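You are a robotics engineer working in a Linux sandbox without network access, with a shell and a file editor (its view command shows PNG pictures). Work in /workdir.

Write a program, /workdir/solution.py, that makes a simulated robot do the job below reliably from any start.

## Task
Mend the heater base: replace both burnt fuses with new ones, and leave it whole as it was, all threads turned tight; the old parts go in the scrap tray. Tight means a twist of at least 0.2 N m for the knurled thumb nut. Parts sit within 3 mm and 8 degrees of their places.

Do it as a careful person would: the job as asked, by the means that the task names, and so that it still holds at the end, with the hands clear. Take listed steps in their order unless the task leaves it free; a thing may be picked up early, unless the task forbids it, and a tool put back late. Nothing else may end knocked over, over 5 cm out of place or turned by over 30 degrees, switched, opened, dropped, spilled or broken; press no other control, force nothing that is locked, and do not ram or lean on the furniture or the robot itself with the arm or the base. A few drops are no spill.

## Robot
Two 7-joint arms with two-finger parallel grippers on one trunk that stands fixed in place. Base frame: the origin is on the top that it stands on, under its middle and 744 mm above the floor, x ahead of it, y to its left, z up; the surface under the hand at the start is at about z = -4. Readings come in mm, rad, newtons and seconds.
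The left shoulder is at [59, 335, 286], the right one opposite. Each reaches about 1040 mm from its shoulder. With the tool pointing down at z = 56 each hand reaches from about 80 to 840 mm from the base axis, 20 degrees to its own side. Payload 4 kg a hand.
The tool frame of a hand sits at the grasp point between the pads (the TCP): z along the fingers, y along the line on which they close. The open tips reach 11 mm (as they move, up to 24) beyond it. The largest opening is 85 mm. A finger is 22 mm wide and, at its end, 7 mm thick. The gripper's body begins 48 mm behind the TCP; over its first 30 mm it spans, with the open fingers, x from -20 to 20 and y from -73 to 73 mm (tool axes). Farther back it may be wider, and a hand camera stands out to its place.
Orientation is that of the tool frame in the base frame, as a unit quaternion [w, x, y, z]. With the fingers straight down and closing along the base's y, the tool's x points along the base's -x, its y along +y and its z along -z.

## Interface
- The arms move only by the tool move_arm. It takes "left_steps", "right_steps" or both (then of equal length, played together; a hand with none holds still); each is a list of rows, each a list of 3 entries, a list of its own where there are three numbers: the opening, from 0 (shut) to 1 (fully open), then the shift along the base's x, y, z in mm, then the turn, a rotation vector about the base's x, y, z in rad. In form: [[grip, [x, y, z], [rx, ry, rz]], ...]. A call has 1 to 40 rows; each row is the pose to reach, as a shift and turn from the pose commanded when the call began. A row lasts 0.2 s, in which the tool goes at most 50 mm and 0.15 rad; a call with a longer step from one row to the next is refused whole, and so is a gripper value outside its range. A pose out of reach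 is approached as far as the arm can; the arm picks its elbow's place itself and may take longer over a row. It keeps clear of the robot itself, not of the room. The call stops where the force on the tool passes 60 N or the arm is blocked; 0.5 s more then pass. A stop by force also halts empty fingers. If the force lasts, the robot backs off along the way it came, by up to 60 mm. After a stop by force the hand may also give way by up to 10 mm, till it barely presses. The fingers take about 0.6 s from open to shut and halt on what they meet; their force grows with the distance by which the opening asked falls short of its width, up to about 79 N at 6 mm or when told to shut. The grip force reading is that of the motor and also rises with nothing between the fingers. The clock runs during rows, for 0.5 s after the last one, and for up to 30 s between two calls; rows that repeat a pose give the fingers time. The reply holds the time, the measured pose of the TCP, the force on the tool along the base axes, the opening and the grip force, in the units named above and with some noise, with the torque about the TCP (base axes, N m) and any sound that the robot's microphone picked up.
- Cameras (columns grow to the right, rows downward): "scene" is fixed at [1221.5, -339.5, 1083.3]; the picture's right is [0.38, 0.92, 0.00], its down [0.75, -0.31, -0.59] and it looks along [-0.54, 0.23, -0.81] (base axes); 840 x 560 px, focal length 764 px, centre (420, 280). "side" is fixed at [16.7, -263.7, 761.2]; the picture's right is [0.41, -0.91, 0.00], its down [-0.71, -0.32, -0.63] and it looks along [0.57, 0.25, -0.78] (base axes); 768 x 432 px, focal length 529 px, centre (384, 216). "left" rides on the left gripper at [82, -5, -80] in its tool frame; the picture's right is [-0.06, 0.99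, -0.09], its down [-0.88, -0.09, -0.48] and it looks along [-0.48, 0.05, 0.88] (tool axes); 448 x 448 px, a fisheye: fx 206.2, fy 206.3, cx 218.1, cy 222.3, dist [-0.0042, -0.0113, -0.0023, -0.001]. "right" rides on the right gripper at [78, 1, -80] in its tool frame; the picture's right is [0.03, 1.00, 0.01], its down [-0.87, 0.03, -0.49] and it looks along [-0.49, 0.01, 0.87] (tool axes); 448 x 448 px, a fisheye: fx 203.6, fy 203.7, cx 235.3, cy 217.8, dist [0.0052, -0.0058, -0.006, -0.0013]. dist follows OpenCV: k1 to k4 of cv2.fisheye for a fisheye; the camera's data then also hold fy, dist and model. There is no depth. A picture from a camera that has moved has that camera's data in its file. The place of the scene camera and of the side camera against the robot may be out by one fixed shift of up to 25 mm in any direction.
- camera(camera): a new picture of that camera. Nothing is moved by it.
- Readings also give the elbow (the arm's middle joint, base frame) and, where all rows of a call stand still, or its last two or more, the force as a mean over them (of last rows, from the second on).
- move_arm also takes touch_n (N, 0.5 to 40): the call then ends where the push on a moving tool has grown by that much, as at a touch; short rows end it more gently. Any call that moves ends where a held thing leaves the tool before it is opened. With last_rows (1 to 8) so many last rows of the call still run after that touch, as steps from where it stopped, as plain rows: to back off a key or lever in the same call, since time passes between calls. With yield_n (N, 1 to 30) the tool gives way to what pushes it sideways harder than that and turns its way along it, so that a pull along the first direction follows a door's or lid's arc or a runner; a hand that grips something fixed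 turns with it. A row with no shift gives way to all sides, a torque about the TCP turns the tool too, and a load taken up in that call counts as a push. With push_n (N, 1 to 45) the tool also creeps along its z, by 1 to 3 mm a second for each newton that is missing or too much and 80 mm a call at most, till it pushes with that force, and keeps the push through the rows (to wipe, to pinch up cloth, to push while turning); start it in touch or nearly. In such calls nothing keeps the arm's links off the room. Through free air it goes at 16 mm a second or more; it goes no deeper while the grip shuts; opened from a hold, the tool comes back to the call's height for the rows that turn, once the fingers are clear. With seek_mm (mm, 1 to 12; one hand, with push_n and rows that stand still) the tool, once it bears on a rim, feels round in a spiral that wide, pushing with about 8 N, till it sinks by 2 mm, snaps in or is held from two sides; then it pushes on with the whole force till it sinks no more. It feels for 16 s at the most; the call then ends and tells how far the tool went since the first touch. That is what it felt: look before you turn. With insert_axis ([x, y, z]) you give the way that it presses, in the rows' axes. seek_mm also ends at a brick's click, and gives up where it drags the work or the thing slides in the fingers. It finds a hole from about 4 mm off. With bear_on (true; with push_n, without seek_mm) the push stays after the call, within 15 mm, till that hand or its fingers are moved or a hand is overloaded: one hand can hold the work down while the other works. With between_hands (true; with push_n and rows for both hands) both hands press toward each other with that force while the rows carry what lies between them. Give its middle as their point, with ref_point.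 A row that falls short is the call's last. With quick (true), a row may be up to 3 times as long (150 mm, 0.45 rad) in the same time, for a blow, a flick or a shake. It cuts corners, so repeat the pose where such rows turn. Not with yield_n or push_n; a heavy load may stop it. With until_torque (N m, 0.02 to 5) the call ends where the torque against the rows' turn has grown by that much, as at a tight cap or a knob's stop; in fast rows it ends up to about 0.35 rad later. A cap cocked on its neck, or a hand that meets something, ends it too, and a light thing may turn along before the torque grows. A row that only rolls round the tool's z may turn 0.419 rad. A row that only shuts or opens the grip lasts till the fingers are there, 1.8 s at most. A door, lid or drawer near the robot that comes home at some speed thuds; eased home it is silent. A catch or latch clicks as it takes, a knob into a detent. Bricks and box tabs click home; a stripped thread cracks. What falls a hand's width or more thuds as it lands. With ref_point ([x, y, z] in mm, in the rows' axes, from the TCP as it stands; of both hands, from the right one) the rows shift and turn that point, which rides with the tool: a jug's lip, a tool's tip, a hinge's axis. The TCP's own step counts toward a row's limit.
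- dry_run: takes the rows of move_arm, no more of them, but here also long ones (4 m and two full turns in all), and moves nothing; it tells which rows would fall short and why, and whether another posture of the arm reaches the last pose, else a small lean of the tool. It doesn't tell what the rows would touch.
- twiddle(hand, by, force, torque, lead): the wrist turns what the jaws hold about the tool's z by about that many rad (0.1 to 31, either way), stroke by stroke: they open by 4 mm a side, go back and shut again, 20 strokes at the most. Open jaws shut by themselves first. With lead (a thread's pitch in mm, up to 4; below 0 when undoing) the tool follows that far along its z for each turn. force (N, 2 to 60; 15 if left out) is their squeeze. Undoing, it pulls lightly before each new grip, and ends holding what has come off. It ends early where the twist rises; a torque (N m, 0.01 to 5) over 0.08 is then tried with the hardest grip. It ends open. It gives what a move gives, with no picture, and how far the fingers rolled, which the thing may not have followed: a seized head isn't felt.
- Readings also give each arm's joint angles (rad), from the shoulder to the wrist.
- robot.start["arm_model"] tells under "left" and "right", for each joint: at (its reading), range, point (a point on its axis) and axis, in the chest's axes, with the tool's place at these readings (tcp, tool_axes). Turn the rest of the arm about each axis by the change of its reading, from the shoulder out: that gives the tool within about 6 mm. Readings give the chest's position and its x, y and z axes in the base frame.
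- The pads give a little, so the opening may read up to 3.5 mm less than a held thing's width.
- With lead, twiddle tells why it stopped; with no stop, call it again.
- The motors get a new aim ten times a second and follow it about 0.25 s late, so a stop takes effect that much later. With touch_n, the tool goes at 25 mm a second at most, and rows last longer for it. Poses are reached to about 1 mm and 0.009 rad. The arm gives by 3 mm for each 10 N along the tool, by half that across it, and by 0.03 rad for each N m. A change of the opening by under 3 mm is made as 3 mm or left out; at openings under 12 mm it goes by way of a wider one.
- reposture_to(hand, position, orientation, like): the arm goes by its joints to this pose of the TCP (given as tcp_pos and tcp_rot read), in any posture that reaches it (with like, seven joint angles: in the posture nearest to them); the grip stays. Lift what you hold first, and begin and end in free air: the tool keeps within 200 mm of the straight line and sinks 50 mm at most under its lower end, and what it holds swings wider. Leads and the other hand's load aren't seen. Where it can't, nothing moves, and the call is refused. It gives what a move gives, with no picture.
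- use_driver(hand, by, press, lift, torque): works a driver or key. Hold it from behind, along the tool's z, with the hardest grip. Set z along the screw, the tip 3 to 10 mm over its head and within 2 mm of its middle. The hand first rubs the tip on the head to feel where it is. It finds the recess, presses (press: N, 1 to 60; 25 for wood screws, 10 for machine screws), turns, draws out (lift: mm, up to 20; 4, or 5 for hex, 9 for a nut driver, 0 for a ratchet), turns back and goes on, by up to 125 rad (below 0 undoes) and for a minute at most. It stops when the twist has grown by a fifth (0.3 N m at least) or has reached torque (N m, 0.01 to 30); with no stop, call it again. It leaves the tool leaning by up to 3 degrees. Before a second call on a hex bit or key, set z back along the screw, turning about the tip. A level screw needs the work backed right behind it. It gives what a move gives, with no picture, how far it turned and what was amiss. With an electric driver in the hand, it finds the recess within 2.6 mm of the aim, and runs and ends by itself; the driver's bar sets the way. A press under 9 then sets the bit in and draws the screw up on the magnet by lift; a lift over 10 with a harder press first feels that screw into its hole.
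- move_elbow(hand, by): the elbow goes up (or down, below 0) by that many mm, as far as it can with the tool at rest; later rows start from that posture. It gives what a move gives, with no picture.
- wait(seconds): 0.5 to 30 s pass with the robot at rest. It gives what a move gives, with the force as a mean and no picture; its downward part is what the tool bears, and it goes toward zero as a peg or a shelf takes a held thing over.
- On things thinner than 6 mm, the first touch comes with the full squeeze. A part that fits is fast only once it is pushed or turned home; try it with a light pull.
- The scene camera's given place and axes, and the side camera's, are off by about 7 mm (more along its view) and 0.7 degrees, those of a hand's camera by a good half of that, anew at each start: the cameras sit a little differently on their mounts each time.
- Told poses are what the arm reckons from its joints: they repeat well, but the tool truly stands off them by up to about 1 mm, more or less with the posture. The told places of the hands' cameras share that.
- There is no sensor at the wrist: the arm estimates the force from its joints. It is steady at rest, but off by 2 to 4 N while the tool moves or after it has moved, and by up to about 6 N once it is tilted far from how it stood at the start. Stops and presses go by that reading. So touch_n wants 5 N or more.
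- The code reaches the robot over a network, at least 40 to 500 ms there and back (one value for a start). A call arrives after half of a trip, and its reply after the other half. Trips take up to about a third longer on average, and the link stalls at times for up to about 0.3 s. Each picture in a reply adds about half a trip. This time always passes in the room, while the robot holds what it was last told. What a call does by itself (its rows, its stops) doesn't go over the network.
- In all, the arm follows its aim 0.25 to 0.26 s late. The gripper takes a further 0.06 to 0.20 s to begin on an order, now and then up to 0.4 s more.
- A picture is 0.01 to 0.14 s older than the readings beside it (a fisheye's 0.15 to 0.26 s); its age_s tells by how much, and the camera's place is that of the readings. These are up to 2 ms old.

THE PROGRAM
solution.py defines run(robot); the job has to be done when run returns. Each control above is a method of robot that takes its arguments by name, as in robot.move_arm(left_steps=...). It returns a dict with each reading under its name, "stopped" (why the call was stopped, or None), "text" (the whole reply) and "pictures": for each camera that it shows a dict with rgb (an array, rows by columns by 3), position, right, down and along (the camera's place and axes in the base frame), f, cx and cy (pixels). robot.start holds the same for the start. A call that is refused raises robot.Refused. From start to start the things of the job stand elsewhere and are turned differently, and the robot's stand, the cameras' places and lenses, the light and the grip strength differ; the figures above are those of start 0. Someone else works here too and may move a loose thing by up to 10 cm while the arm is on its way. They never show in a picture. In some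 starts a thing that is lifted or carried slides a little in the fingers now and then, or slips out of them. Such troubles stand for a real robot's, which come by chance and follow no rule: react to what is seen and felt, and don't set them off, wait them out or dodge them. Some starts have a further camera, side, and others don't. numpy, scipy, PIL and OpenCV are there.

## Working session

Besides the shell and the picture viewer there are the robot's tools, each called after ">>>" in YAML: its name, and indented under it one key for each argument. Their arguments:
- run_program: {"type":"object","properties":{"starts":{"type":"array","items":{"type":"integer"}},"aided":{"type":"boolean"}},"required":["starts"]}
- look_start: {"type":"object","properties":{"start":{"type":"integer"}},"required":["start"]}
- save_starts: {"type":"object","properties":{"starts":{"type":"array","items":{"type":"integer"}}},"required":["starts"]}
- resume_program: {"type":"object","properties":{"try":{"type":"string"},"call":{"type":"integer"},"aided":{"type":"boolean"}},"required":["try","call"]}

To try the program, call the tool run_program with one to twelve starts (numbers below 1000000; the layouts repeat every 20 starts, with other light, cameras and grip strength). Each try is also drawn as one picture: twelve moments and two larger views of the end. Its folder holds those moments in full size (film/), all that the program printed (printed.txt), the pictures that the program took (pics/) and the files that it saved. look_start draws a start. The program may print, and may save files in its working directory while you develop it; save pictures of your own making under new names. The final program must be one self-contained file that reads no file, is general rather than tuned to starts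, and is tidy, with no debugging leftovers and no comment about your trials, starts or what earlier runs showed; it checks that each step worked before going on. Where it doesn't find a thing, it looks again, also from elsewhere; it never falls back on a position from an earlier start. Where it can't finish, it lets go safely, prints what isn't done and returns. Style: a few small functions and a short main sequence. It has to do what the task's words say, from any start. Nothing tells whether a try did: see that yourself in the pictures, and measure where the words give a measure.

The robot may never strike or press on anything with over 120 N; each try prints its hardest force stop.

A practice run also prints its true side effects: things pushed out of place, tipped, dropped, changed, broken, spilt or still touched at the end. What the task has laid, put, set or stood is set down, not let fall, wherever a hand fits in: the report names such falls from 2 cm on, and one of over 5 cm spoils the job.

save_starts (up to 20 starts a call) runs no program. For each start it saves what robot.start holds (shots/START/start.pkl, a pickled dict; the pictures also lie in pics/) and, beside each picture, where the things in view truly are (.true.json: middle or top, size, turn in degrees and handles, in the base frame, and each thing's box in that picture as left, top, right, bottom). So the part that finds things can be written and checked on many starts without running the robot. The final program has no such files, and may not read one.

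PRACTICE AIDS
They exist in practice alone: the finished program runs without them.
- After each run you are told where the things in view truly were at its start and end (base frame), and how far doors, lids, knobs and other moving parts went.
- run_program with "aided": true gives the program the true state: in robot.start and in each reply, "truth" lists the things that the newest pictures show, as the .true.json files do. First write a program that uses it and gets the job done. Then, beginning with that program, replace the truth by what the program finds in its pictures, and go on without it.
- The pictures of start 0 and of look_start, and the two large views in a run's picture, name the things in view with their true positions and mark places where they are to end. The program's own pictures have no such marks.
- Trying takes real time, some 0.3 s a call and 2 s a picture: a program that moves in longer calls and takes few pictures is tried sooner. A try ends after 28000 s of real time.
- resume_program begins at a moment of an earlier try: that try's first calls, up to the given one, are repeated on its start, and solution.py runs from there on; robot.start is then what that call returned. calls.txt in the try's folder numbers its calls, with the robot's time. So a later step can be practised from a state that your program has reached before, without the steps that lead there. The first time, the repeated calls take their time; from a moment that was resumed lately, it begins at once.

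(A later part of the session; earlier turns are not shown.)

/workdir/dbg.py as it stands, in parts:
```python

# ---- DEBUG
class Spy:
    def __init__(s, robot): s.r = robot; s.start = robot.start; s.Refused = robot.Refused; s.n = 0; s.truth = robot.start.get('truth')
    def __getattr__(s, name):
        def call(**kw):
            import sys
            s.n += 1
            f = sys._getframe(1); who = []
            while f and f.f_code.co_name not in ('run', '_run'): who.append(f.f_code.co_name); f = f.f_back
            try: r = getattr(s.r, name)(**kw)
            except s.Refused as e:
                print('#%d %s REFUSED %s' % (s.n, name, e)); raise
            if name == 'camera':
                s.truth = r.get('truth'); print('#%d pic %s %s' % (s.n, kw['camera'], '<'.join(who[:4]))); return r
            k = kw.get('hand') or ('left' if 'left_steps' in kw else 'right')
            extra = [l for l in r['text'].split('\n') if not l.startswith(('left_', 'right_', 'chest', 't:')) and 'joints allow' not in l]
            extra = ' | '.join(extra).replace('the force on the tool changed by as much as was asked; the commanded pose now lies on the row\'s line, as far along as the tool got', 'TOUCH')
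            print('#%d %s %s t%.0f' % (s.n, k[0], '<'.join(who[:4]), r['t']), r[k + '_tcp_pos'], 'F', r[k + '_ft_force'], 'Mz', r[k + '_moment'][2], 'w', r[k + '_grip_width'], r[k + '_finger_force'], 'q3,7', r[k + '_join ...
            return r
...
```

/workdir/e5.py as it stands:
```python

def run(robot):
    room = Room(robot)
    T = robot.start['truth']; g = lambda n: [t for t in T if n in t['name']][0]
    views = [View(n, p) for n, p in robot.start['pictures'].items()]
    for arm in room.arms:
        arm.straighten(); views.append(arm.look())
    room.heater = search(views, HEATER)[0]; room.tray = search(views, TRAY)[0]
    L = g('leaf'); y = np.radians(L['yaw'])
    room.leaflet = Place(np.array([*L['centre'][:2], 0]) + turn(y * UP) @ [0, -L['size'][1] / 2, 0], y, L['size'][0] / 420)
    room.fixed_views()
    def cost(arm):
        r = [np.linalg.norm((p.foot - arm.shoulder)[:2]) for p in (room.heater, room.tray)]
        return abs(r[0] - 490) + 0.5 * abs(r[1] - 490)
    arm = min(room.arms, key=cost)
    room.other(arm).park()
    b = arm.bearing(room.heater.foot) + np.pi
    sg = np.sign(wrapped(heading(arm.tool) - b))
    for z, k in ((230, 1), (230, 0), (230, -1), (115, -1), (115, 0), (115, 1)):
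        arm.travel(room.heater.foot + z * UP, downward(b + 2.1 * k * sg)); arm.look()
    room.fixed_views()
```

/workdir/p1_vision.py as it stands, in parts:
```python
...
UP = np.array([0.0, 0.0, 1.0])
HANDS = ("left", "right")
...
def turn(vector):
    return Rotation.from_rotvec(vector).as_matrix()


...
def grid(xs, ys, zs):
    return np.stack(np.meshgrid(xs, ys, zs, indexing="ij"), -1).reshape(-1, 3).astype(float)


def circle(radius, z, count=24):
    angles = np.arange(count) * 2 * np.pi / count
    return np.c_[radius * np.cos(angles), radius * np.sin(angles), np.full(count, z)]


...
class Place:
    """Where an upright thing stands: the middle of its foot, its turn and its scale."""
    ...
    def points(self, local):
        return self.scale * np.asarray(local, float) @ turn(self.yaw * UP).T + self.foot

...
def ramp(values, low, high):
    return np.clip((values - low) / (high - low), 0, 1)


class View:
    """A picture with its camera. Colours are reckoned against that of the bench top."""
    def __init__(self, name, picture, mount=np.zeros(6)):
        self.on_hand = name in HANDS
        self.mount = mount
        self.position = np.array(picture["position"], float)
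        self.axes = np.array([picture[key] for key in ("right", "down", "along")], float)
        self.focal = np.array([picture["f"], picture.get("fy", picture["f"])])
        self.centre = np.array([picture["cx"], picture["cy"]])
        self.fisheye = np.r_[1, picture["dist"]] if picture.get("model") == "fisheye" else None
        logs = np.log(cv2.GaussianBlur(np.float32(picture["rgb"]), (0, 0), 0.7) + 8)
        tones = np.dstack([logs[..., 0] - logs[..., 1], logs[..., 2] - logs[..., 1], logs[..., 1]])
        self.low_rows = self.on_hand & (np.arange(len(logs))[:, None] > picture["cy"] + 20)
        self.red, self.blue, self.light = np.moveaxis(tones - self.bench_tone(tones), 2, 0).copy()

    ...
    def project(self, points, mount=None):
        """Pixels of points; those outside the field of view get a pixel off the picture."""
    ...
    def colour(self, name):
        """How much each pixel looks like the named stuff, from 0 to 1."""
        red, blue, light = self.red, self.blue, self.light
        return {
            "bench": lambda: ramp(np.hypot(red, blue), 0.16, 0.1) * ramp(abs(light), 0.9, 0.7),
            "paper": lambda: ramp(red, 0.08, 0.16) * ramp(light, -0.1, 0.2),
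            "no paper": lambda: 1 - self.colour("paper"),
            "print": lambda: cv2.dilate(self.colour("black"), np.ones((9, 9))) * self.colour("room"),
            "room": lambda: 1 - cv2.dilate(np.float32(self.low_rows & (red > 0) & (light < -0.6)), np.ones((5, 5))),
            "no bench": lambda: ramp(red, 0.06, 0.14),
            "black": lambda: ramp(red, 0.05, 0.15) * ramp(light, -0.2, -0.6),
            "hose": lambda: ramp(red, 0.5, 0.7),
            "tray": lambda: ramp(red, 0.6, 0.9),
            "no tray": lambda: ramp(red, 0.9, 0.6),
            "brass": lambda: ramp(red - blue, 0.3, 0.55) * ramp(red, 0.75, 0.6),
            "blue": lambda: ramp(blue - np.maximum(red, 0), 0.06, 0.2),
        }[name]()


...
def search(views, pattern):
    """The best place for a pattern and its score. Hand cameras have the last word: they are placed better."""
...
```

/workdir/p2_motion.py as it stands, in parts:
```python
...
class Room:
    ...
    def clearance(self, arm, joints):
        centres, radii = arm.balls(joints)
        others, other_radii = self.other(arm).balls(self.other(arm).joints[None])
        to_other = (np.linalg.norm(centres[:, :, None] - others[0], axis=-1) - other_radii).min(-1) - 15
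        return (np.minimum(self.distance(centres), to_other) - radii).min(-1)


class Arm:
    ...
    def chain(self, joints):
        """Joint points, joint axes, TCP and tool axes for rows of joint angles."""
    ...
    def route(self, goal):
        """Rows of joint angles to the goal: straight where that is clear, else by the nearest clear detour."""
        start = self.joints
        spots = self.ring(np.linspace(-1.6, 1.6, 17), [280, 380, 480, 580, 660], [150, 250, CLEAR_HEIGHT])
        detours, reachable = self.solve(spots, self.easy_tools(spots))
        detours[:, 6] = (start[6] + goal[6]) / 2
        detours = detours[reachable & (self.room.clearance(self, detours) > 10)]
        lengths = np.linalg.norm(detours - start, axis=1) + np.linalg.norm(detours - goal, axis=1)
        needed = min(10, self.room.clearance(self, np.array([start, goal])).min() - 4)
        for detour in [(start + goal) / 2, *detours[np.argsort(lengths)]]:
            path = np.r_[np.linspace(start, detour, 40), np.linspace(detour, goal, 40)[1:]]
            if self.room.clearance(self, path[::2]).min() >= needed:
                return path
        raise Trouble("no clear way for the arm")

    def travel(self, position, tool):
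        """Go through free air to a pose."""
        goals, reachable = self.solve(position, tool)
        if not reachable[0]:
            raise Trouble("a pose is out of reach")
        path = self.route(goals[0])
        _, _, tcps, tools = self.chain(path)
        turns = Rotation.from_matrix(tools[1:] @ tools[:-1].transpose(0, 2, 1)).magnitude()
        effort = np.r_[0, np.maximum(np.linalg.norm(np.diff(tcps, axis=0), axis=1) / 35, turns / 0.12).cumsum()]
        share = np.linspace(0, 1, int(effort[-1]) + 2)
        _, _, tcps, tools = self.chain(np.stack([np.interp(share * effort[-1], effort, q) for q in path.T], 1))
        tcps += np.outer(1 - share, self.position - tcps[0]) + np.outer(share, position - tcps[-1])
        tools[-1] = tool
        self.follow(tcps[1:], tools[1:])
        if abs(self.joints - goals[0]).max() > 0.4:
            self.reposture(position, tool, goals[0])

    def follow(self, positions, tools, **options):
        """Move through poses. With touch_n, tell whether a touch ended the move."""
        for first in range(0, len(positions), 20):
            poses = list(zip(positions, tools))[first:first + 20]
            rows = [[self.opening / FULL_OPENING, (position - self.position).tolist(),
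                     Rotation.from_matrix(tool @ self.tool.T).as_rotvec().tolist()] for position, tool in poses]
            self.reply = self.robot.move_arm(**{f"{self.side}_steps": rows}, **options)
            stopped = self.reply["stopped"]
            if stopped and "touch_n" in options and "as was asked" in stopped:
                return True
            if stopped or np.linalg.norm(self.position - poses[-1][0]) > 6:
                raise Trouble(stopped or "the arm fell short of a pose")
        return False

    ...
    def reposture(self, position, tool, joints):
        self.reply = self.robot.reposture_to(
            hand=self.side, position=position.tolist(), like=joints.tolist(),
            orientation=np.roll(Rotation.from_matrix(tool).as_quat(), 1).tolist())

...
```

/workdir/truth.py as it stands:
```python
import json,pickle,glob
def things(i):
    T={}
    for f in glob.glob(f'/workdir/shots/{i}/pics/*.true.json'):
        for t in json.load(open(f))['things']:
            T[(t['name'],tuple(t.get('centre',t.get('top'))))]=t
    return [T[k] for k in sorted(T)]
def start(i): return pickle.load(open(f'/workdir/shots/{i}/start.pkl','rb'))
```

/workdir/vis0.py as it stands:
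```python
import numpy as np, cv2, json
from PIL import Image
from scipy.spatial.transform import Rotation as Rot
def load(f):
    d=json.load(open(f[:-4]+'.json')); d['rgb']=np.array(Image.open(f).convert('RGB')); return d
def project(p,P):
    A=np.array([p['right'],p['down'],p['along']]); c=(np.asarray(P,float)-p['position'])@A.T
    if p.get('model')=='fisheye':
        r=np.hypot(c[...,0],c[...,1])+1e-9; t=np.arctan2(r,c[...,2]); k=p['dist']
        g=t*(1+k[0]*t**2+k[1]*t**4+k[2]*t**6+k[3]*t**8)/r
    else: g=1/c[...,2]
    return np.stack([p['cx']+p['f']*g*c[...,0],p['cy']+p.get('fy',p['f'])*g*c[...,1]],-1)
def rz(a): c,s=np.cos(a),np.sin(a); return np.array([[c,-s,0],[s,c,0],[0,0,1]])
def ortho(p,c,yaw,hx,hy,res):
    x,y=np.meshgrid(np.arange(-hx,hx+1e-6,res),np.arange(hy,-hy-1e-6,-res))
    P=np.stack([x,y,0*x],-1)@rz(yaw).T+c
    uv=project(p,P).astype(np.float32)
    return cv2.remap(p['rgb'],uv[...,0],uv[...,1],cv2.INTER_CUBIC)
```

>>> run_program:
  starts: [0,8]
  aided: true

```text
start 0: the program ran to its end; ended at 45 s after 28 calls; force stops 0; side effects: none; picture: runs/008_start0/film.png
truly, at the start (base frame, mm): clamp bar middle [567.0, 16.0, 41.0], turned 0.0 degrees; new fuse middle [234.0, -56.0, 4.0], turned 105.0 degrees; new fuse middle [418.0, 138.0, 4.0], turned 160.0 degrees; knurled thumb nut middle [567.0, 16.0, 55.0], turned -109.0 degrees; scrap tray top [807.0, -125.0, -1.0], turned 21.0 degrees; leaflet middle [557.0, 295.0, 135.0], turned 4.0 degrees; coffee maker heater base middle [533.0, 16.0, 34.0], turned 0.0 degrees
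truly, at the end (base frame, mm): clamp bar middle [567.0, 16.0, 41.0], turned 0.0 degrees; new fuse middle [234.0, -56.0, 4.0], turned 105.0 degrees; new fuse middle [418.0, 138.0, 4.0], turned 160.0 degrees; knurled thumb nut middle [567.0, 16.0, 55.0], turned -109.0 degrees; scrap tray top [807.0, -125.0, -1.0], turned 21.0 degrees; coffee maker heater base middle [533.0, 16.0, 34.0], turned 0.0 degrees; leaflet middle [557.0, 295.0, 135.0], turned 4.0 degrees; scrap tray middle [807.0, -125.0, 10.0], turned 21.0 degrees
#1 l reposture<straighten t2 [513.2, 178.8, 296.0] F [-1.4, -1.9, -1.3] Mz -0.01 w 85.3 0.0 q3,7 [-0.576, 2.246] 
#2 l reposture<straighten t3 [513.2, 178.7, 323.2] F [-0.1, -0.6, -1.7] Mz 0.06 w 85.3 0.1 q3,7 [-0.281, 2.051] 
#3 l reposture<straighten t5 [513.5, 178.6, 350.2] F [0.2, -1.4, -0.9] Mz 0.01 w 85.3 0.1 q3,7 [-0.033, 1.833] 
#4 pic left look
#5 r reposture<straighten t7 [420.9, -187.6, 329.7] F [-0.8, 0.5, -2.1] Mz 0.04 w 85.3 0.0 q3,7 [-0.48, 2.372] 
#6 r reposture<straighten t8 [420.7, -187.4, 340.1] F [-0.4, 0.8, -0.7] Mz -0.01 w 85.3 0.1 q3,7 [-0.255, 2.149] 
#7 r reposture<straighten t10 [420.6, -187.6, 350.3] F [-0.1, 0.6, -2.0] Mz 0.06 w 85.3 0.1 q3,7 [-0.035, 1.937] 
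#8 pic right look
#9 pic scene fixed_views
#10 pic side fixed_views
#11 l follow<travel<park t14 [318.4, 335.9, 349.4] F [0.3, -1.9, 0.6] Mz 0.14 w 85.3 0.0 q3,7 [0.091, 1.855] 
#12 r follow<travel t16 [561.3, 13.7, 230.1] F [-1.4, -0.1, -0.6] Mz 0.11 w 85.3 0.1 q3,7 [-0.11, 2.058] 
#13 pic right look
#14 r follow<travel t21 [562.3, 12.5, 228.6] F [-0.1, 0.0, -0.5] Mz 0.04 w 85.3 0.0 q3,7 [0.33, 0.141] 
#15 pic right look
#16 r follow<travel t26 [560.9, 13.3, 230.9] F [-0.7, -0.2, -1.8] Mz 0.03 w 85.3 0.0 q3,7 [0.777, -1.789] 
#17 r reposture<travel t29 [562.1, 12.2, 230.0] F [0.4, -0.2, -2.7] Mz 0.21 w 85.3 0.1 q3,7 [0.024, -2.08] 
#18 pic right look
#19 r follow<travel t31 [561.5, 13.7, 114.6] F [0.3, 0.0, -1.4] Mz 0.12 w 85.3 0.0 q3,7 [0.035, -2.07] 
#20 pic right look
#21 r follow<travel t35 [561.7, 12.9, 115.5] F [-0.9, 1.2, -0.2] Mz -0.02 w 85.3 0.1 q3,7 [-0.447, -0.234] 
#22 r reposture<travel t37 [561.9, 13.1, 115.7] F [-0.9, 0.1, -1.6] Mz 0.08 w 85.3 0.1 q3,7 [-0.002, 0.014] 
#23 pic right look
#24 r follow<travel t42 [561.3, 12.5, 114.2] F [-0.3, 0.0, -1.6] Mz 0.15 w 85.3 0.0 q3,7 [-0.501, 1.843] 
#25 r reposture<travel t44 [561.4, 13.0, 115.0] F [0.0, -0.7, -1.2] Mz -0.03 w 85.3 0.1 q3,7 [0.005, 2.115] 
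#26 pic right look
#27 pic scene fixed_views
#28 pic side fixed_views

start 8: the program ran to its end; ended at 59 s after 31 calls; force stops 0; side effects: none; picture: runs/008_start8/film.png
truly, at the start (base frame, mm): clamp bar middle [206.0, 4.0, 45.0], turned -133.0 degrees; new fuse middle [191.0, 293.0, 6.0], turned 170.0 degrees; new fuse middle [258.0, 236.0, 6.0], turned 50.0 degrees; knurled thumb nut middle [206.0, 4.0, 58.0], turned -133.0 degrees; burnt fuse middle [189.0, 21.0, 39.0], turned -133.0 degrees; burnt fuse middle [224.0, -13.0, 39.0], turned -133.0 degrees; scrap tray top [90.0, -108.0, 1.0], turned -133.0 degrees; leaflet middle [363.0, -182.0, 124.0], turned -149.0 degrees; coffee maker heater base middle [231.0, 30.0, 38.0], turned -133.0 degrees; scrap tray middle [90.0, -108.0, 12.0], turned -133.0 degrees
truly, at the end (base frame, mm): clamp bar middle [206.0, 4.0, 45.0], turned -133.0 degrees; new fuse middle [191.0, 293.0, 6.0], turned 170.0 degrees; new fuse middle [258.0, 236.0, 6.0], turned 50.0 degrees; knurled thumb nut middle [206.0, 4.0, 58.0], turned -133.0 degrees; burnt fuse middle [189.0, 21.0, 39.0], turned -133.0 degrees; scrap tray top [90.0, -108.0, 1.0], turned -133.0 degrees; coffee maker heater base middle [231.0, 30.0, 38.0], turned -133.0 degrees; scrap tray middle [90.0, -108.0, 12.0], turned -133.0 degrees; leaflet middle [363.0, -182.0, 124.0], turned -149.0 degrees
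#1 l reposture<straighten t2 [467.6, 451.4, 307.9] F [0.2, -0.8, 0.0] Mz -0.06 w 85.3 0.0 q3,7 [0.644, -2.3] 
#2 l reposture<straighten t3 [467.6, 451.2, 329.2] F [-1.0, -0.3, -0.8] Mz 0.04 w 85.3 0.1 q3,7 [0.335, -2.087] 
#3 l reposture<straighten t5 [467.3, 450.8, 349.7] F [-0.4, -0.6, 0.4] Mz -0.02 w 85.3 0.0 q3,7 [0.033, -1.874] 
#4 pic left look
#5 r reposture<straighten t7 [372.2, -54.2, 347.6] F [-0.7, -0.5, -0.6] Mz 0.05 w 85.3 0.2 q3,7 [-0.168, 2.164] 
#6 r reposture<straighten t8 [372.5, -53.8, 348.7] F [-1.1, -0.8, 0.2] Mz -0.12 w 85.3 0.1 q3,7 [-0.14, 1.958] 
#7 r reposture<straighten t10 [372.6, -54.0, 349.8] F [-1.9, -0.9, 0.3] Mz -0.15 w 85.3 0.0 q3,7 [-0.056, 1.768] 
#8 pic right look
#9 pic scene fixed_views
#10 pic side fixed_views
#11 r follow<travel<park t14 [303.1, -233.0, 350.0] F [-0.9, -0.6, 0.5] Mz -0.16 w 85.3 0.0 q3,7 [0.077, 1.78] 
#12 l follow<travel t19 [437.6, 194.3, 295.3] F [-0.5, -0.4, 1.0] Mz 0.12 w 85.3 0.0 q3,7 [-0.529, -0.293] 
#13 l follow<travel t24 [265.6, 25.8, 245.7] F [0.1, -0.5, -0.4] Mz 0.0 w 85.3 0.0 q3,7 [-1.164, 1.127] 
#14 l follow<travel t26 [198.6, 3.9, 229.7] F [-0.9, 0.0, -0.1] Mz 0.07 w 85.3 0.0 q3,7 [-1.337, 1.513] 
#15 l reposture<travel t30 [198.9, 2.9, 230.0] F [-0.2, -0.1, -0.5] Mz 0.18 w 85.3 0.1 q3,7 [0.003, 2.108] 
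#16 pic left look
#17 l follow<travel t35 [199.0, 3.7, 229.7] F [-1.0, -0.7, 0.6] Mz 0.0 w 85.3 0.2 q3,7 [0.281, 0.079] 
#18 pic left look
#19 l follow<travel t39 [199.4, 3.4, 229.8] F [-0.3, -0.8, 0.8] Mz 0.17 w 85.3 0.1 q3,7 [0.637, -1.916] 
#20 l reposture<travel t42 [199.4, 3.3, 229.9] F [-0.6, -1.2, 0.3] Mz 0.05 w 85.3 0.0 q3,7 [0.024, -2.073] 
#21 pic left look
#22 l follow<travel t44 [198.8, 3.5, 115.2] F [0.4, -1.2, -0.5] Mz 0.04 w 85.3 0.0 q3,7 [-0.009, -2.091] 
#23 pic left look
#24 l follow<travel t48 [198.9, 3.7, 114.8] F [0.2, -0.1, -0.6] Mz 0.05 w 85.3 0.0 q3,7 [-0.565, -0.372] 
#25 l reposture<travel t51 [198.9, 3.7, 115.1] F [-1.1, -0.9, 0.3] Mz 0.1 w 85.3 0.0 q3,7 [-0.009, 0.014] 
#26 pic left look
#27 l follow<travel t55 [199.0, 3.6, 114.9] F [0.0, -0.5, 0.0] Mz 0.18 w 85.3 0.1 q3,7 [-0.586, 1.695] 
#28 l reposture<travel t58 [199.2, 3.0, 115.7] F [-0.5, -0.8, -0.6] Mz 0.04 w 85.3 0.0 q3,7 [-0.01, 2.117] 
#29 pic left look
#30 pic scene fixed_views
#31 pic side fixed_views
```

```bash
cd /workdir
python3 - <<'EOF'
s=open('p2_motion.py').read()
a=s.index('        path = self.route(goals[0])'); b=s.index('    def follow(')
s=s[:a]+'''        hops = []
        corners = self.route(goals[0])
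        for start, end in zip(corners, corners[1:]):
            length = np.linalg.norm(np.diff(self.chain(np.array([start, end]))[2], axis=0))
            hops.extend(np.linspace(start, end, int(length / 180) + 2)[1:])
        _, _, tcps, tools = self.chain(np.array(hops))
        tcps[-1], tools[-1] = position, tool
        for hop in zip(tcps, tools, hops):
            self.reposture(*hop)

'''+s[b:]
s=s.replace('''        for detour in [(start + goal) / 2, *detours[np.argsort(lengths)]]:
            path = np.r_[np.linspace(start, detour, 40), np.linspace(detour, goal, 40)[1:]]
            if self.room.clearance(self, path[::2]).min() >= needed:
                return path
''','''        for corners in [[start, goal]] + [[start, detour, goal] for detour in detours[np.argsort(lengths)]]:
            path = np.linspace(corners[:-1], corners[1:], 30).reshape(-1, 7)
            if self.room.clearance(self, path).min() >= needed:
                return corners
''').replace('"""Rows of joint angles to the goal:','"""Postures that lead to the goal:')
open('p2_motion.py','w').write(s)
s=open('dbg.py').read()
s=s.replace("# ---- DEBUG\n","""# ---- DEBUG
import builtins
_LOG = open('log.txt', 'w')
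def log(*a): builtins.print(*a, file=_LOG, flush=True)
def print(*a): log('>>>', *a); builtins.print('#%d' % SPY.n, *a)
""").replace("print('#%d %s","log('#%d %s").replace("print('#%d pic","log('#%d pic")
open('dbg.py','w').write(s)
EOF
cat p1_vision.py p2_motion.py e5.py dbg.py > solution.py
```

```text
(no output)
```

>>> run_program:
  starts: [1,2,4,7,10,12,15,16]
  aided: true

```text
start 1: the program ran to its end; ended at 55 s after 26 calls; force stops 0; side effects: none; picture: runs/009_start1/film.png
truly, at the start (base frame, mm): clamp bar middle [222.0, 23.0, 46.0], turned -146.0 degrees; new fuse middle [298.0, -94.0, 5.0], turned -115.0 degrees; new fuse middle [508.0, 202.0, 5.0], turned -31.0 degrees; knurled thumb nut middle [222.0, 23.0, 61.0], turned 128.0 degrees; burnt fuse middle [236.0, 2.0, 39.0], turned -146.0 degrees; scrap tray top [117.0, -183.0, 0.0], turned -149.0 degrees; leaflet middle [425.0, -210.0, 122.0], turned -150.0 degrees; coffee maker heater base middle [253.0, 44.0, 39.0], turned -146.0 degrees; scrap tray middle [117.0, -183.0, 11.0], turned -149.0 degrees
truly, at the end (base frame, mm): clamp bar middle [222.0, 23.0, 46.0], turned -146.0 degrees; new fuse middle [298.0, -94.0, 5.0], turned -115.0 degrees; new fuse middle [508.0, 202.0, 5.0], turned -31.0 degrees; knurled thumb nut middle [222.0, 23.0, 61.0], turned 128.0 degrees; burnt fuse middle [236.0, 2.0, 39.0], turned -146.0 degrees; scrap tray top [117.0, -183.0, 0.0], turned -149.0 degrees; coffee maker heater base middle [253.0, 44.0, 39.0], turned -146.0 degrees; scrap tray middle [117.0, -183.0, 11.0], turned -149.0 degrees; leaflet middle [425.0, -210.0, 122.0], turned -150.0 degrees

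start 2: the program ran to its end; ended at 48 s after 27 calls; force stops 0; side effects: none; picture: runs/009_start2/film.png
truly, at the start (base frame, mm): clamp bar middle [217.0, -52.0, 48.0], turned -122.0 degrees; new fuse middle [264.0, 202.0, 9.0], turned -169.0 degrees; new fuse middle [171.0, 112.0, 9.0], turned 123.0 degrees; knurled thumb nut middle [217.0, -52.0, 62.0], turned -122.0 degrees; burnt fuse middle [196.0, -39.0, 42.0], turned -122.0 degrees; scrap tray top [135.0, -236.0, 3.0], turned -126.0 degrees; leaflet middle [444.0, -205.0, 136.0], turned -129.0 degrees; coffee maker heater base middle [237.0, -21.0, 41.0], turned -122.0 degrees
truly, at the end (base frame, mm): clamp bar middle [217.0, -52.0, 48.0], turned -122.0 degrees; new fuse middle [264.0, 202.0, 9.0], turned -169.0 degrees; new fuse middle [171.0, 112.0, 9.0], turned 123.0 degrees; knurled thumb nut middle [217.0, -52.0, 62.0], turned -122.0 degrees; burnt fuse middle [196.0, -39.0, 42.0], turned -122.0 degrees; burnt fuse middle [238.0, -65.0, 42.0], turned -122.0 degrees; scrap tray top [135.0, -236.0, 3.0], turned -126.0 degrees; coffee maker heater base middle [237.0, -21.0, 41.0], turned -122.0 degrees; scrap tray middle [135.0, -236.0, 14.0], turned -126.0 degrees; leaflet middle [444.0, -205.0, 136.0], turned -129.0 degrees

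start 4: the program ran to its end; ended at 50 s after 27 calls; force stops 0; side effects: none; picture: runs/009_start4/film.png
truly, at the start (base frame, mm): clamp bar middle [290.0, 80.0, 38.0], turned -139.0 degrees; new fuse middle [526.0, 295.0, 2.0], turned 7.0 degrees; new fuse middle [494.0, 106.0, 2.0], turned -4.0 degrees; knurled thumb nut middle [290.0, 80.0, 51.0], turned 46.0 degrees; burnt fuse middle [275.0, 98.0, 33.0], turned -139.0 degrees; scrap tray top [146.0, -54.0, -2.0], turned -132.0 degrees; leaflet middle [517.0, -80.0, 135.0], turned -141.0 degrees; coffee maker heater base middle [315.0, 102.0, 32.0], turned -139.0 degrees; scrap tray middle [146.0, -54.0, 9.0], turned -132.0 degrees
truly, at the end (base frame, mm): clamp bar middle [290.0, 80.0, 38.0], turned -139.0 degrees; new fuse middle [526.0, 295.0, 2.0], turned 7.0 degrees; new fuse middle [494.0, 106.0, 2.0], turned -4.0 degrees; knurled thumb nut middle [290.0, 80.0, 51.0], turned 46.0 degrees; burnt fuse middle [275.0, 98.0, 33.0], turned -139.0 degrees; scrap tray top [146.0, -54.0, -2.0], turned -132.0 degrees; coffee maker heater base middle [315.0, 102.0, 32.0], turned -139.0 degrees; scrap tray middle [146.0, -54.0, 9.0], turned -132.0 degrees; leaflet middle [517.0, -80.0, 135.0], turned -141.0 degrees

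start 7: the program ran to its end; ended at 56 s after 26 calls; force stops 0; side effects: none; picture: runs/009_start7/film.png
truly, at the start (base frame, mm): clamp bar middle [418.0, 41.0, 42.0], turned -167.0 degrees; new fuse middle [604.0, 158.0, 4.0], turned 100.0 degrees; new fuse middle [452.0, -70.0, 4.0], turned -173.0 degrees; knurled thumb nut middle [418.0, 41.0, 58.0], turned 122.0 degrees; burnt fuse middle [412.0, 65.0, 36.0], turned -167.0 degrees; scrap tray top [173.0, -61.0, -1.0], turned -163.0 degrees; leaflet middle [460.0, -217.0, 134.0], turned -164.0 degrees; coffee maker heater base middle [452.0, 49.0, 36.0], turned -167.0 degrees; scrap tray middle [173.0, -61.0, 10.0], turned -163.0 degrees
truly, at the end (base frame, mm): clamp bar middle [418.0, 41.0, 42.0], turned -167.0 degrees; new fuse middle [604.0, 158.0, 4.0], turned 100.0 degrees; new fuse middle [452.0, -70.0, 4.0], turned -173.0 degrees; knurled thumb nut middle [418.0, 41.0, 58.0], turned 122.0 degrees; scrap tray top [173.0, -61.0, -1.0], turned -163.0 degrees; coffee maker heater base middle [452.0, 49.0, 36.0], turned -167.0 degrees; leaflet middle [460.0, -217.0, 134.0], turned -164.0 degrees; scrap tray middle [173.0, -61.0, 10.0], turned -163.0 degrees

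start 10: the program ran to its end; ended at 49 s after 28 calls; force stops 0; side effects: none; picture: runs/009_start10/film.png
truly, at the start (base frame, mm): clamp bar middle [332.0, 84.0, 37.0], turned -132.0 degrees; new fuse middle [295.0, -27.0, 1.0], turned -104.0 degrees; new fuse middle [602.0, 280.0, 1.0], turned 148.0 degrees; knurled thumb nut middle [332.0, 84.0, 50.0], turned -132.0 degrees; burnt fuse middle [315.0, 99.0, 32.0], turned -132.0 degrees; burnt fuse middle [349.0, 68.0, 31.0], turned -132.0 degrees; scrap tray top [151.0, -99.0, -4.0], turned -103.0 degrees; leaflet middle [609.0, -1.0, 118.0], turned -128.0 degrees; coffee maker heater base middle [354.0, 109.0, 31.0], turned -132.0 degrees; scrap tray middle [151.0, -99.0, 7.0], turned -103.0 degrees
truly, at the end (base frame, mm): clamp bar middle [332.0, 84.0, 37.0], turned -132.0 degrees; new fuse middle [295.0, -27.0, 1.0], turned -104.0 degrees; new fuse middle [602.0, 280.0, 1.0], turned 148.0 degrees; knurled thumb nut middle [332.0, 84.0, 50.0], turned -132.0 degrees; burnt fuse middle [315.0, 99.0, 32.0], turned -132.0 degrees; scrap tray top [151.0, -99.0, -4.0], turned -103.0 degrees; coffee maker heater base middle [354.0, 109.0, 31.0], turned -132.0 degrees; scrap tray middle [151.0, -99.0, 7.0], turned -103.0 degrees; leaflet middle [609.0, -1.0, 118.0], turned -128.0 degrees

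start 12: the program ran to its end; ended at 47 s after 27 calls; force stops 0; side effects: none; picture: runs/009_start12/film.png
truly, at the start (base frame, mm): clamp bar middle [476.0, -21.0, 42.0], turned -7.0 degrees; new fuse middle [193.0, 118.0, 1.0], turned -55.0 degrees; new fuse middle [221.0, 11.0, 1.0], turned 89.0 degrees; knurled thumb nut middle [476.0, -21.0, 56.0], turned -7.0 degrees; scrap tray top [725.0, -144.0, -4.0], turned 11.0 degrees; coffee maker heater base middle [439.0, -17.0, 35.0], turned -7.0 degrees; leaflet middle [595.0, 226.0, 120.0], turned 3.0 degrees; scrap tray middle [725.0, -144.0, 7.0], turned 11.0 degrees
truly, at the end (base frame, mm): clamp bar middle [476.0, -21.0, 42.0], turned -7.0 degrees; new fuse middle [193.0, 118.0, 1.0], turned -55.0 degrees; new fuse middle [221.0, 11.0, 1.0], turned 89.0 degrees; knurled thumb nut middle [476.0, -21.0, 56.0], turned -7.0 degrees; scrap tray top [725.0, -144.0, -4.0], turned 11.0 degrees; coffee maker heater base middle [439.0, -17.0, 35.0], turned -7.0 degrees; leaflet middle [595.0, 226.0, 120.0], turned 3.0 degrees; scrap tray middle [725.0, -144.0, 7.0], turned 11.0 degrees

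start 15: the program ran to its end; ended at 52 s after 26 calls; force stops 0; side effects: none; picture: runs/009_start15/film.png
truly, at the start (base frame, mm): clamp bar middle [302.0, 256.0, 42.0], turned -90.0 degrees; new fuse middle [321.0, 591.0, 5.0], turned 98.0 degrees; new fuse middle [174.0, 418.0, 5.0], turned -102.0 degrees; knurled thumb nut middle [302.0, 256.0, 56.0], turned 79.0 degrees; scrap tray top [238.0, 20.0, 1.0], turned -93.0 degrees; leaflet middle [549.0, 267.0, 128.0], turned -102.0 degrees; coffee maker heater base middle [302.0, 289.0, 35.0], turned -90.0 degrees; scrap tray middle [238.0, 20.0, 13.0], turned -93.0 degrees
truly, at the end (base frame, mm): clamp bar middle [302.0, 256.0, 42.0], turned -90.0 degrees; new fuse middle [321.0, 591.0, 5.0], turned 98.0 degrees; new fuse middle [174.0, 418.0, 5.0], turned -102.0 degrees; knurled thumb nut middle [302.0, 256.0, 56.0], turned 79.0 degrees; burnt fuse middle [279.0, 256.0, 36.0], turned -90.0 degrees; scrap tray top [238.0, 20.0, 1.0], turned -93.0 degrees; coffee maker heater base middle [302.0, 289.0, 35.0], turned -90.0 degrees; leaflet middle [549.0, 267.0, 128.0], turned -102.0 degrees; scrap tray middle [238.0, 20.0, 13.0], turned -93.0 degrees

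start 16: the program ran to its end; ended at 50 s after 26 calls; force stops 0; side effects: none; picture: runs/009_start16/film.png
truly, at the start (base frame, mm): clamp bar middle [432.0, 38.0, 41.0], turned -173.0 degrees; new fuse middle [790.0, 50.0, 4.0], turned -1.0 degrees; new fuse middle [723.0, 23.0, 4.0], turned 153.0 degrees; knurled thumb nut middle [432.0, 38.0, 54.0], turned -173.0 degrees; burnt fuse middle [429.0, 62.0, 35.0], turned -173.0 degrees; scrap tray top [198.0, -81.0, -1.0], turned 171.0 degrees; leaflet middle [512.0, -220.0, 136.0], turned -171.0 degrees; coffee maker heater base middle [466.0, 43.0, 34.0], turned -173.0 degrees; scrap tray middle [198.0, -81.0, 10.0], turned 171.0 degrees
truly, at the end (base frame, mm): clamp bar middle [432.0, 38.0, 41.0], turned -173.0 degrees; new fuse middle [790.0, 50.0, 4.0], turned -1.0 degrees; new fuse middle [723.0, 23.0, 4.0], turned 153.0 degrees; knurled thumb nut middle [432.0, 38.0, 54.0], turned -173.0 degrees; burnt fuse middle [429.0, 62.0, 35.0], turned -173.0 degrees; scrap tray top [198.0, -81.0, -1.0], turned 171.0 degrees; coffee maker heater base middle [466.0, 43.0, 34.0], turned -173.0 degrees; leaflet middle [512.0, -220.0, 136.0], turned -171.0 degrees; scrap tray middle [198.0, -81.0, 10.0], turned 171.0 degrees
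```

```bash
cd /workdir; grep -h -E "leant|REFUSED|short|stopped" runs/009_*/log.txt | head
cat > data.py <<'EOF'
import glob,os,re
from vis0 import load
from truth import things
import numpy as np
def pics(run): return [(os.path.basename(f)[:-4].split('_')[1],f) for f in sorted(glob.glob(run+'/pics/*.png'),key=lambda f:(int(os.path.basename(f).split('_')[0]),f))]
def num(run): return int(re.search(r'start(\d+)',run).group(1))
def true_heater(run):
    T=things(num(run)%20); g=lambda n:[t for t in T if n in t['name']][0]
    b=g('base'); s=(b['size'][0]+b['size'][1])/380
    z=np.mean([g('new')['foot_top_z'][0],g('bar')['foot_top_z'][0]-41*s,g('bar')['foot_top_z'][1]-53*s,b['foot_top_z'][0]-12*s,g('new')['foot_top_z'][1]-18*s])
    return np.array([*g('bar')['centre'][:2],z]),np.radians(b['yaw']),s
CAL=sorted(glob.glob('runs/00[89]_start*'))
EOF
python3 - <<'EOF'
from vis0 import *
from data import *
ims=[]
for r in CAL:
    H=[f for n,f in pics(r) if n in('left','right')]
    c,y,s=true_heater(r)
    row=[ortho(load(f),c+[0,0,50*s]+rz(y)@[-35*s,0,0],y,128*s,100*s,s/1.03) for f in (H[-5],H[-3],H[-1])]
    ims.append(np.hstack([cv2.resize(x,(264,206)) for x in row]))
Image.fromarray(np.hstack([np.vstack(ims[:5]),np.vstack(ims[5:])])).save('tmp/a.png')
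EOF
```

```text
(no output)
```

View /workdir/tmp/a.png

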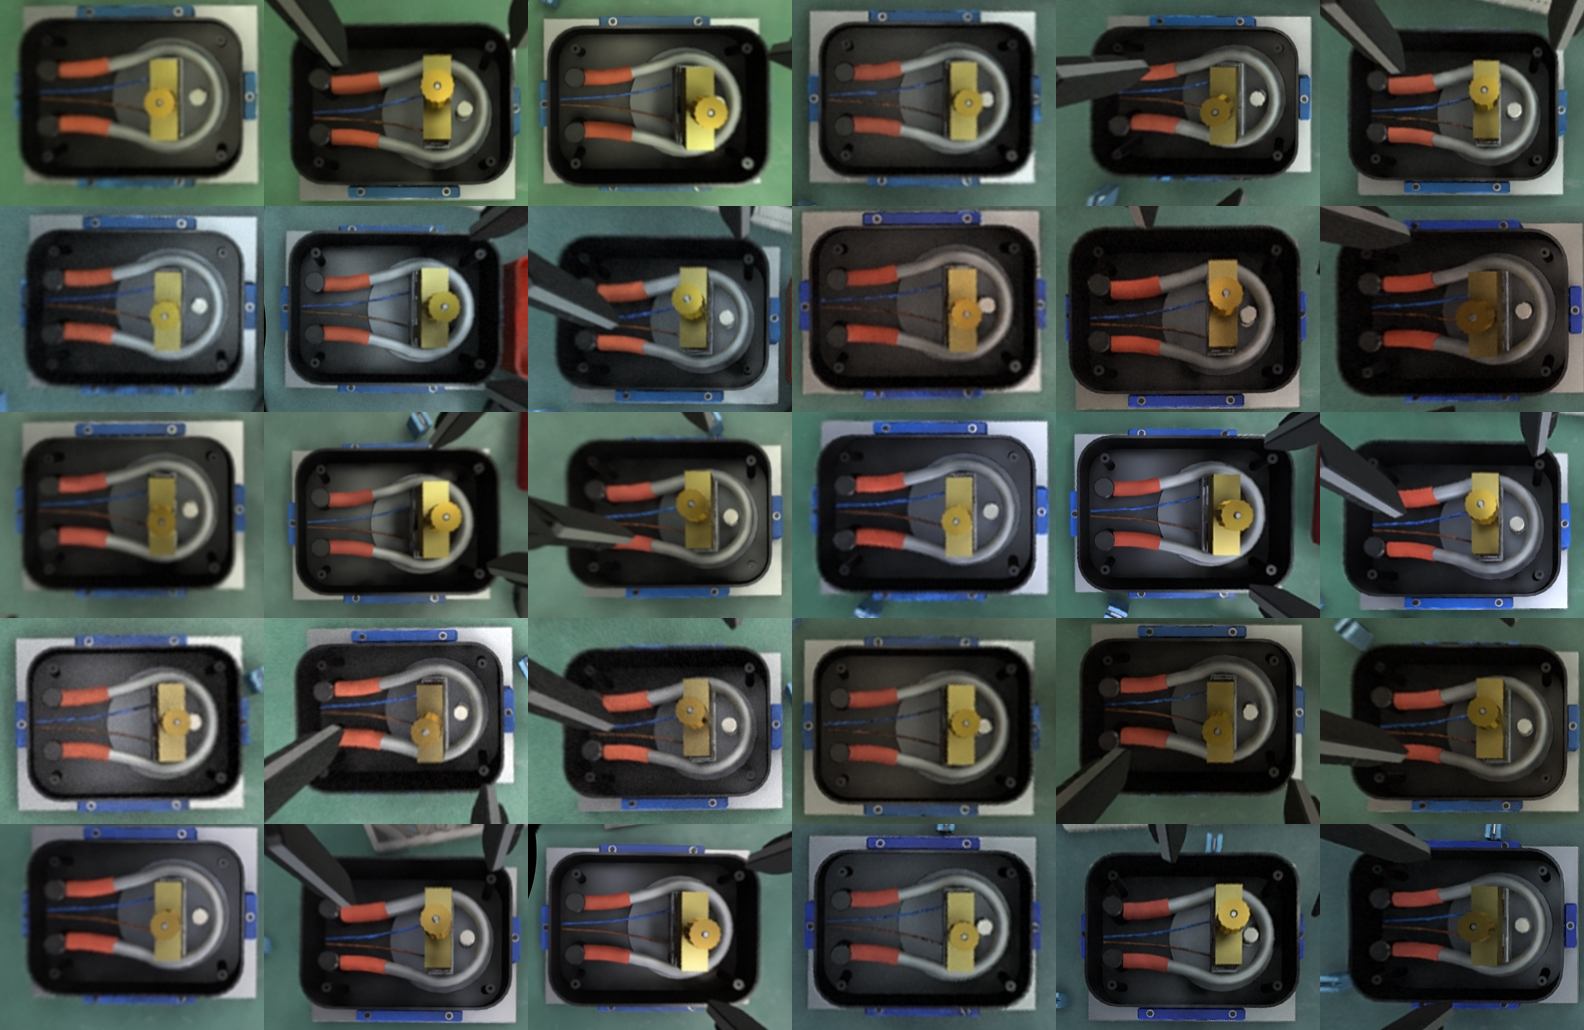

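```bash
cd /workdir && python3 - <<'EOF'
s=open('p1_vision.py').read()
s=s.replace('''        logs = np.log(cv2.GaussianBlur(np.float32(picture["rgb"]), (0, 0), 0.7) + 8)
''','''        self.rgb = cv2.GaussianBlur(np.float32(picture["rgb"]), (0, 0), 0.7)
        logs = np.log(self.rgb + 8)
''')
s=s.replace('''            "hose": lambda''','''            "white": lambda: ramp(light, -0.1, 0.25) * ramp(red - blue, 0.6, 0.45),
            "hose": lambda''')
s+='''

# ---------------------------------------------------------------- fitting outlines

def trace(view, corners, stuff, reach, mount):
    """Seek the edge of the stuff within reach (pixels) of a convex solid's outline.

    Gives the outline points that have one (as weights on the corners), their outward normals,
    the edge's pixels, and how many points were tried.
    """
    rays = corners - view.position
    ring = ConvexHull(rays[:, :2] / rays[:, 2:]).vertices
    ring = np.r_[ring, ring[0]]
    run_up = np.r_[0, np.linalg.norm(np.diff(corners[ring], axis=0), axis=1).cumsum()]
    stations = np.linspace(0, run_up[-1], int(5 * run_up[-1] ** 0.5), endpoint=False) + 0.7
    weights, ahead = (np.stack([np.interp(stations + lead, run_up, ring == k) for k in range(len(corners))], 1)
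                      for lead in (0, 0.05))
    pixels = view.project(weights @ corners, mount)
    normals = (view.project(ahead @ corners, mount) - pixels) @ [[0, 1], [-1, 0]]
    normals /= np.linalg.norm(normals, axis=1, keepdims=True) + 1e-9
    offsets = np.arange(-reach - 3, reach + 3.1, 0.5)
    spots = np.moveaxis(pixels[:, None] + offsets[:, None] * normals[:, None], 2, 0)[::-1]
    colours = np.stack([ndimage.map_coordinates(view.rgb[..., k], spots, order=1) for k in range(3)], 2)
    slope = np.linalg.norm(ndimage.gaussian_filter1d(colours, 1.2, axis=1, order=1), axis=2)
    likeness = ndimage.map_coordinates(view.colour(stuff), spots, order=1, cval=np.nan)
    drop = np.nan_to_num(likeness[:, :-12] - likeness[:, 12:])
    rows, best = np.arange(len(pixels)), (slope[:, 6:-6] * (drop > 0.4)).argmax(1)
    before, peak, after = (slope[rows, best + k] for k in (5, 6, 7))
    found = (drop[rows, best] > 0.4) & (peak > before) & (peak >= after)
    offset = offsets[best + 6] + 0.25 * (before - after) / np.minimum(before + after - 2 * peak, -1e-6)
    return weights[found], normals[found], (pixels + offset[:, None] * normals)[found], len(pixels)


def fit_outlines(views, model, spread, reaches):
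    """Fit the values of a model, which gives (corners, stuff) of solids and the camera's mount, to views.

    The values start from zero and are expected within spread. Gives them, and for each solid the
    share of its outline that then lies on an edge.
    """
    def gaps(values):
        solids, mount = model(values)
        return [np.concatenate([((view.project(weights @ corners, mount) - pixels) * normals).sum(1)
                                for view, (weights, normals, pixels, _) in zip(views, row)])
                for (corners, _), row in zip(solids, traces)]

    values = np.zeros(len(spread))
    for reach in reaches:
        solids, mount = model(values)
        traces = [[trace(view, corners, stuff, reach, mount) for view in views] for corners, stuff in solids]
        values = least_squares(lambda v: np.concatenate([*gaps(v), 0.5 * v / spread]), values,
                               loss="cauchy", f_scale=reach / 5, x_scale=spread, max_nfev=25).x
    return values, [(abs(gap) < 1).sum() / sum(t[3] for t in row) for gap, row in zip(gaps(values), traces)]
'''
open('p1_vision.py','w').write(s)
EOF
cat > t_model.py <<'EOF'
from p1_vision import *
from data import *
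import sys,time
np.set_printoptions(suppress=True,linewidth=220,precision=2)
names='x0 x1 hy rad hz  tx tr tz  nr nz bw bl  ay by cy cx az cz hr'.split()
D0=np.array([-145,75,80,35,50, 25,7,40, 13.1,68,12.5,38, 26,27,31,-59,35,35,7.5])
def solids(D):
    x0,x1,hy,rad,hz,tx,tr,tz,nr,nz,bw,bl,ay,by,cy,cx,az,cz,hr=D
    c=circle(rad,hz,32); c=c@turn(np.pi/32*UP).T
    rim=c+np.c_[np.where(c[:,0]>0,x1-rad,x0+rad),np.sign(c[:,1])*(hy-rad),0*c[:,0]]
    ring=circle(hr,0,16)[:,[2,0,1]]
    S=[(rim,'black'),(circle(tr,tz)+[tx,0,0],'white'),(np.r_[circle(nr,nz),circle(nr,nz-15)],'brass'),(grid([-bw,bw],[-bl,bl],[50,53]),'brass')]
    for k in(-1,1):
        a,b,e=ring+[-112,k*ay,az],ring+[-82,k*by,(az+cz)/2],ring@turn(k*.2*UP).T+[cx,k*cy,cz]
        S+=[(np.r_[a,b],'hose'),(np.r_[b,e],'hose')]
    return S
if __name__=='__main__':
  out=[]
  for r in CAL[int(sys.argv[1])::2]:
    H=[(n,f) for n,f in pics(r) if n in HANDS][-6:]
    V=[View(n,load(f)) for n,f in H]; c,y,s=true_heater(r); t0=time.time()
    def model(v):
        pl=Place(c+[v[0],v[1],0],y+v[2],s+v[3]); S=solids(D0+v[13:])
        S[3]=(S[3][0]@turn(v[12]*UP).T+[v[10],v[11],0],'brass')
        return [(pl.points(p),k) for p,k in S],v[4:10]
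    v,q=fit_outlines(V,model,np.r_[3,3,.02,.02,4,4,4,.008,.008,.008,1,1,.03,np.full(len(D0),3.)],[10,8,5,3,3])
    print(num(r),v[:2],(v[2:4]*[57,100]),'mount',v[4:7],v[7:10]*57,'bar',v[10:13]*[1,1,57],np.array(q),'%.0fs'%(time.time()-t0)); out.append(D0+v[13:])
  np.save('tmp/D%s.npy'%sys.argv[1],out)
EOF
(python3 t_model.py 0 > tmp/s1.txt & python3 t_model.py 1 > tmp/s2.txt; wait); cat tmp/s1.txt tmp/s2.txt; python3 -c "
import numpy as np
from t_model import names
D=np.r_[np.load('tmp/D0.npy'),np.load('tmp/D1.npy')]
print(*['%s %.2f(%.2f)'%x for x in zip(names,np.median(D,0),D.std(0))])"
```

```text
0 [ 0.59 -0.11] [ 0.06 -3.96] mount [ -2.42   3.63 -10.76] [-0.25 -0.39 -0.23] bar [ 0.05  0.75 -0.  ] [0.71 0.8  0.29 0.63 0.78 0.58 0.75 0.6 ] 10s
1 [-0.14  0.3 ] [ 0.43 -4.47] mount [-4.9   0.18  0.41] [-0.5  -0.24 -0.  ] bar [ 0.09 -0.01  0.08] [0.76 0.76 0.31 0.62 0.69 0.6  0.77 0.59] 16s
12 [ 1.12 -0.73] [-0.37 -3.83] mount [-3.81 -0.22 -5.59] [ 0.41 -0.37 -0.13] bar [-0.22  0.16  0.01] [0.69 0.77 0.28 0.64 0.76 0.61 0.72 0.62] 8s
16 [0.35 1.05] [-0.41 -3.9 ] mount [  2.56   2.6  -16.04] [ 0.04  0.04 -0.84] bar [0.14 0.06 0.04] [0.72 0.92 0.25 0.61 0.74 0.61 0.75 0.66] 9s
4 [-0.44  0.46] [ 0.16 -3.81] mount [-2.69  0.17 -6.7 ] [-0.08  0.02  0.36] bar [-0.13 -0.02  0.15] [0.69 0.79 0.29 0.64 0.73 0.62 0.8  0.6 ] 14s
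8 [-0.6   0.46] [-0.61 -3.28] mount [ 1.78  1.53 -4.19] [-0.27 -0.15 -0.15] bar [-0.5   0.25  0.02] [0.61 0.78 0.25 0.66 0.7  0.56 0.75 0.58] 16s
10 [-0.71 -0.64] [ 0.4  -3.08] mount [-2.75  2.79  1.2 ] [ 0.06  0.23 -0.32] bar [-0.8  -0.05 -0.15] [0.72 0.81 0.29 0.65 0.75 0.61 0.78 0.6 ] 12s
15 [0.64 0.03] [-0.18 -3.81] mount [0.97 2.2  0.24] [-0.03  0.29  0.08] bar [-0.03  0.26 -0.11] [0.72 0.78 0.29 0.61 0.79 0.62 0.71 0.66] 9s
2 [-0.61 -0.47] [-0.08 -1.99] mount [ 0.23  1.43 -5.07] [-0.06  0.16  0.07] bar [-1.97  0.06 -0.03] [0.67 0.78 0.24 0.69 0.75 0.6  0.71 0.6 ] 13s
7 [-1.23  0.48] [-0.23 -3.66] mount [-0.71  2.81 -4.3 ] [-0.17 -0.4  -0.04] bar [-0.42  0.01 -0.02] [0.7  0.97 0.25 0.69 0.78 0.65 0.77 0.68] 10s
x0 -149.24(0.29) x1 76.61(0.97) hy 81.98(0.48) rad 35.78(0.56) hz 38.67(0.57) tx 30.01(0.73) tr 8.23(0.17) tz 29.77(0.35) nr 14.09(0.83) nz 67.06(1.95) bw 12.73(0.16) bl 38.72(0.34) ay 28.33(0.13) by 29.81(0.10) cy 33.57(0.18) cx -63.00(0.23) az 25.74(0.44) cz 26.84(0.27) hr 8.19(0.06)
```

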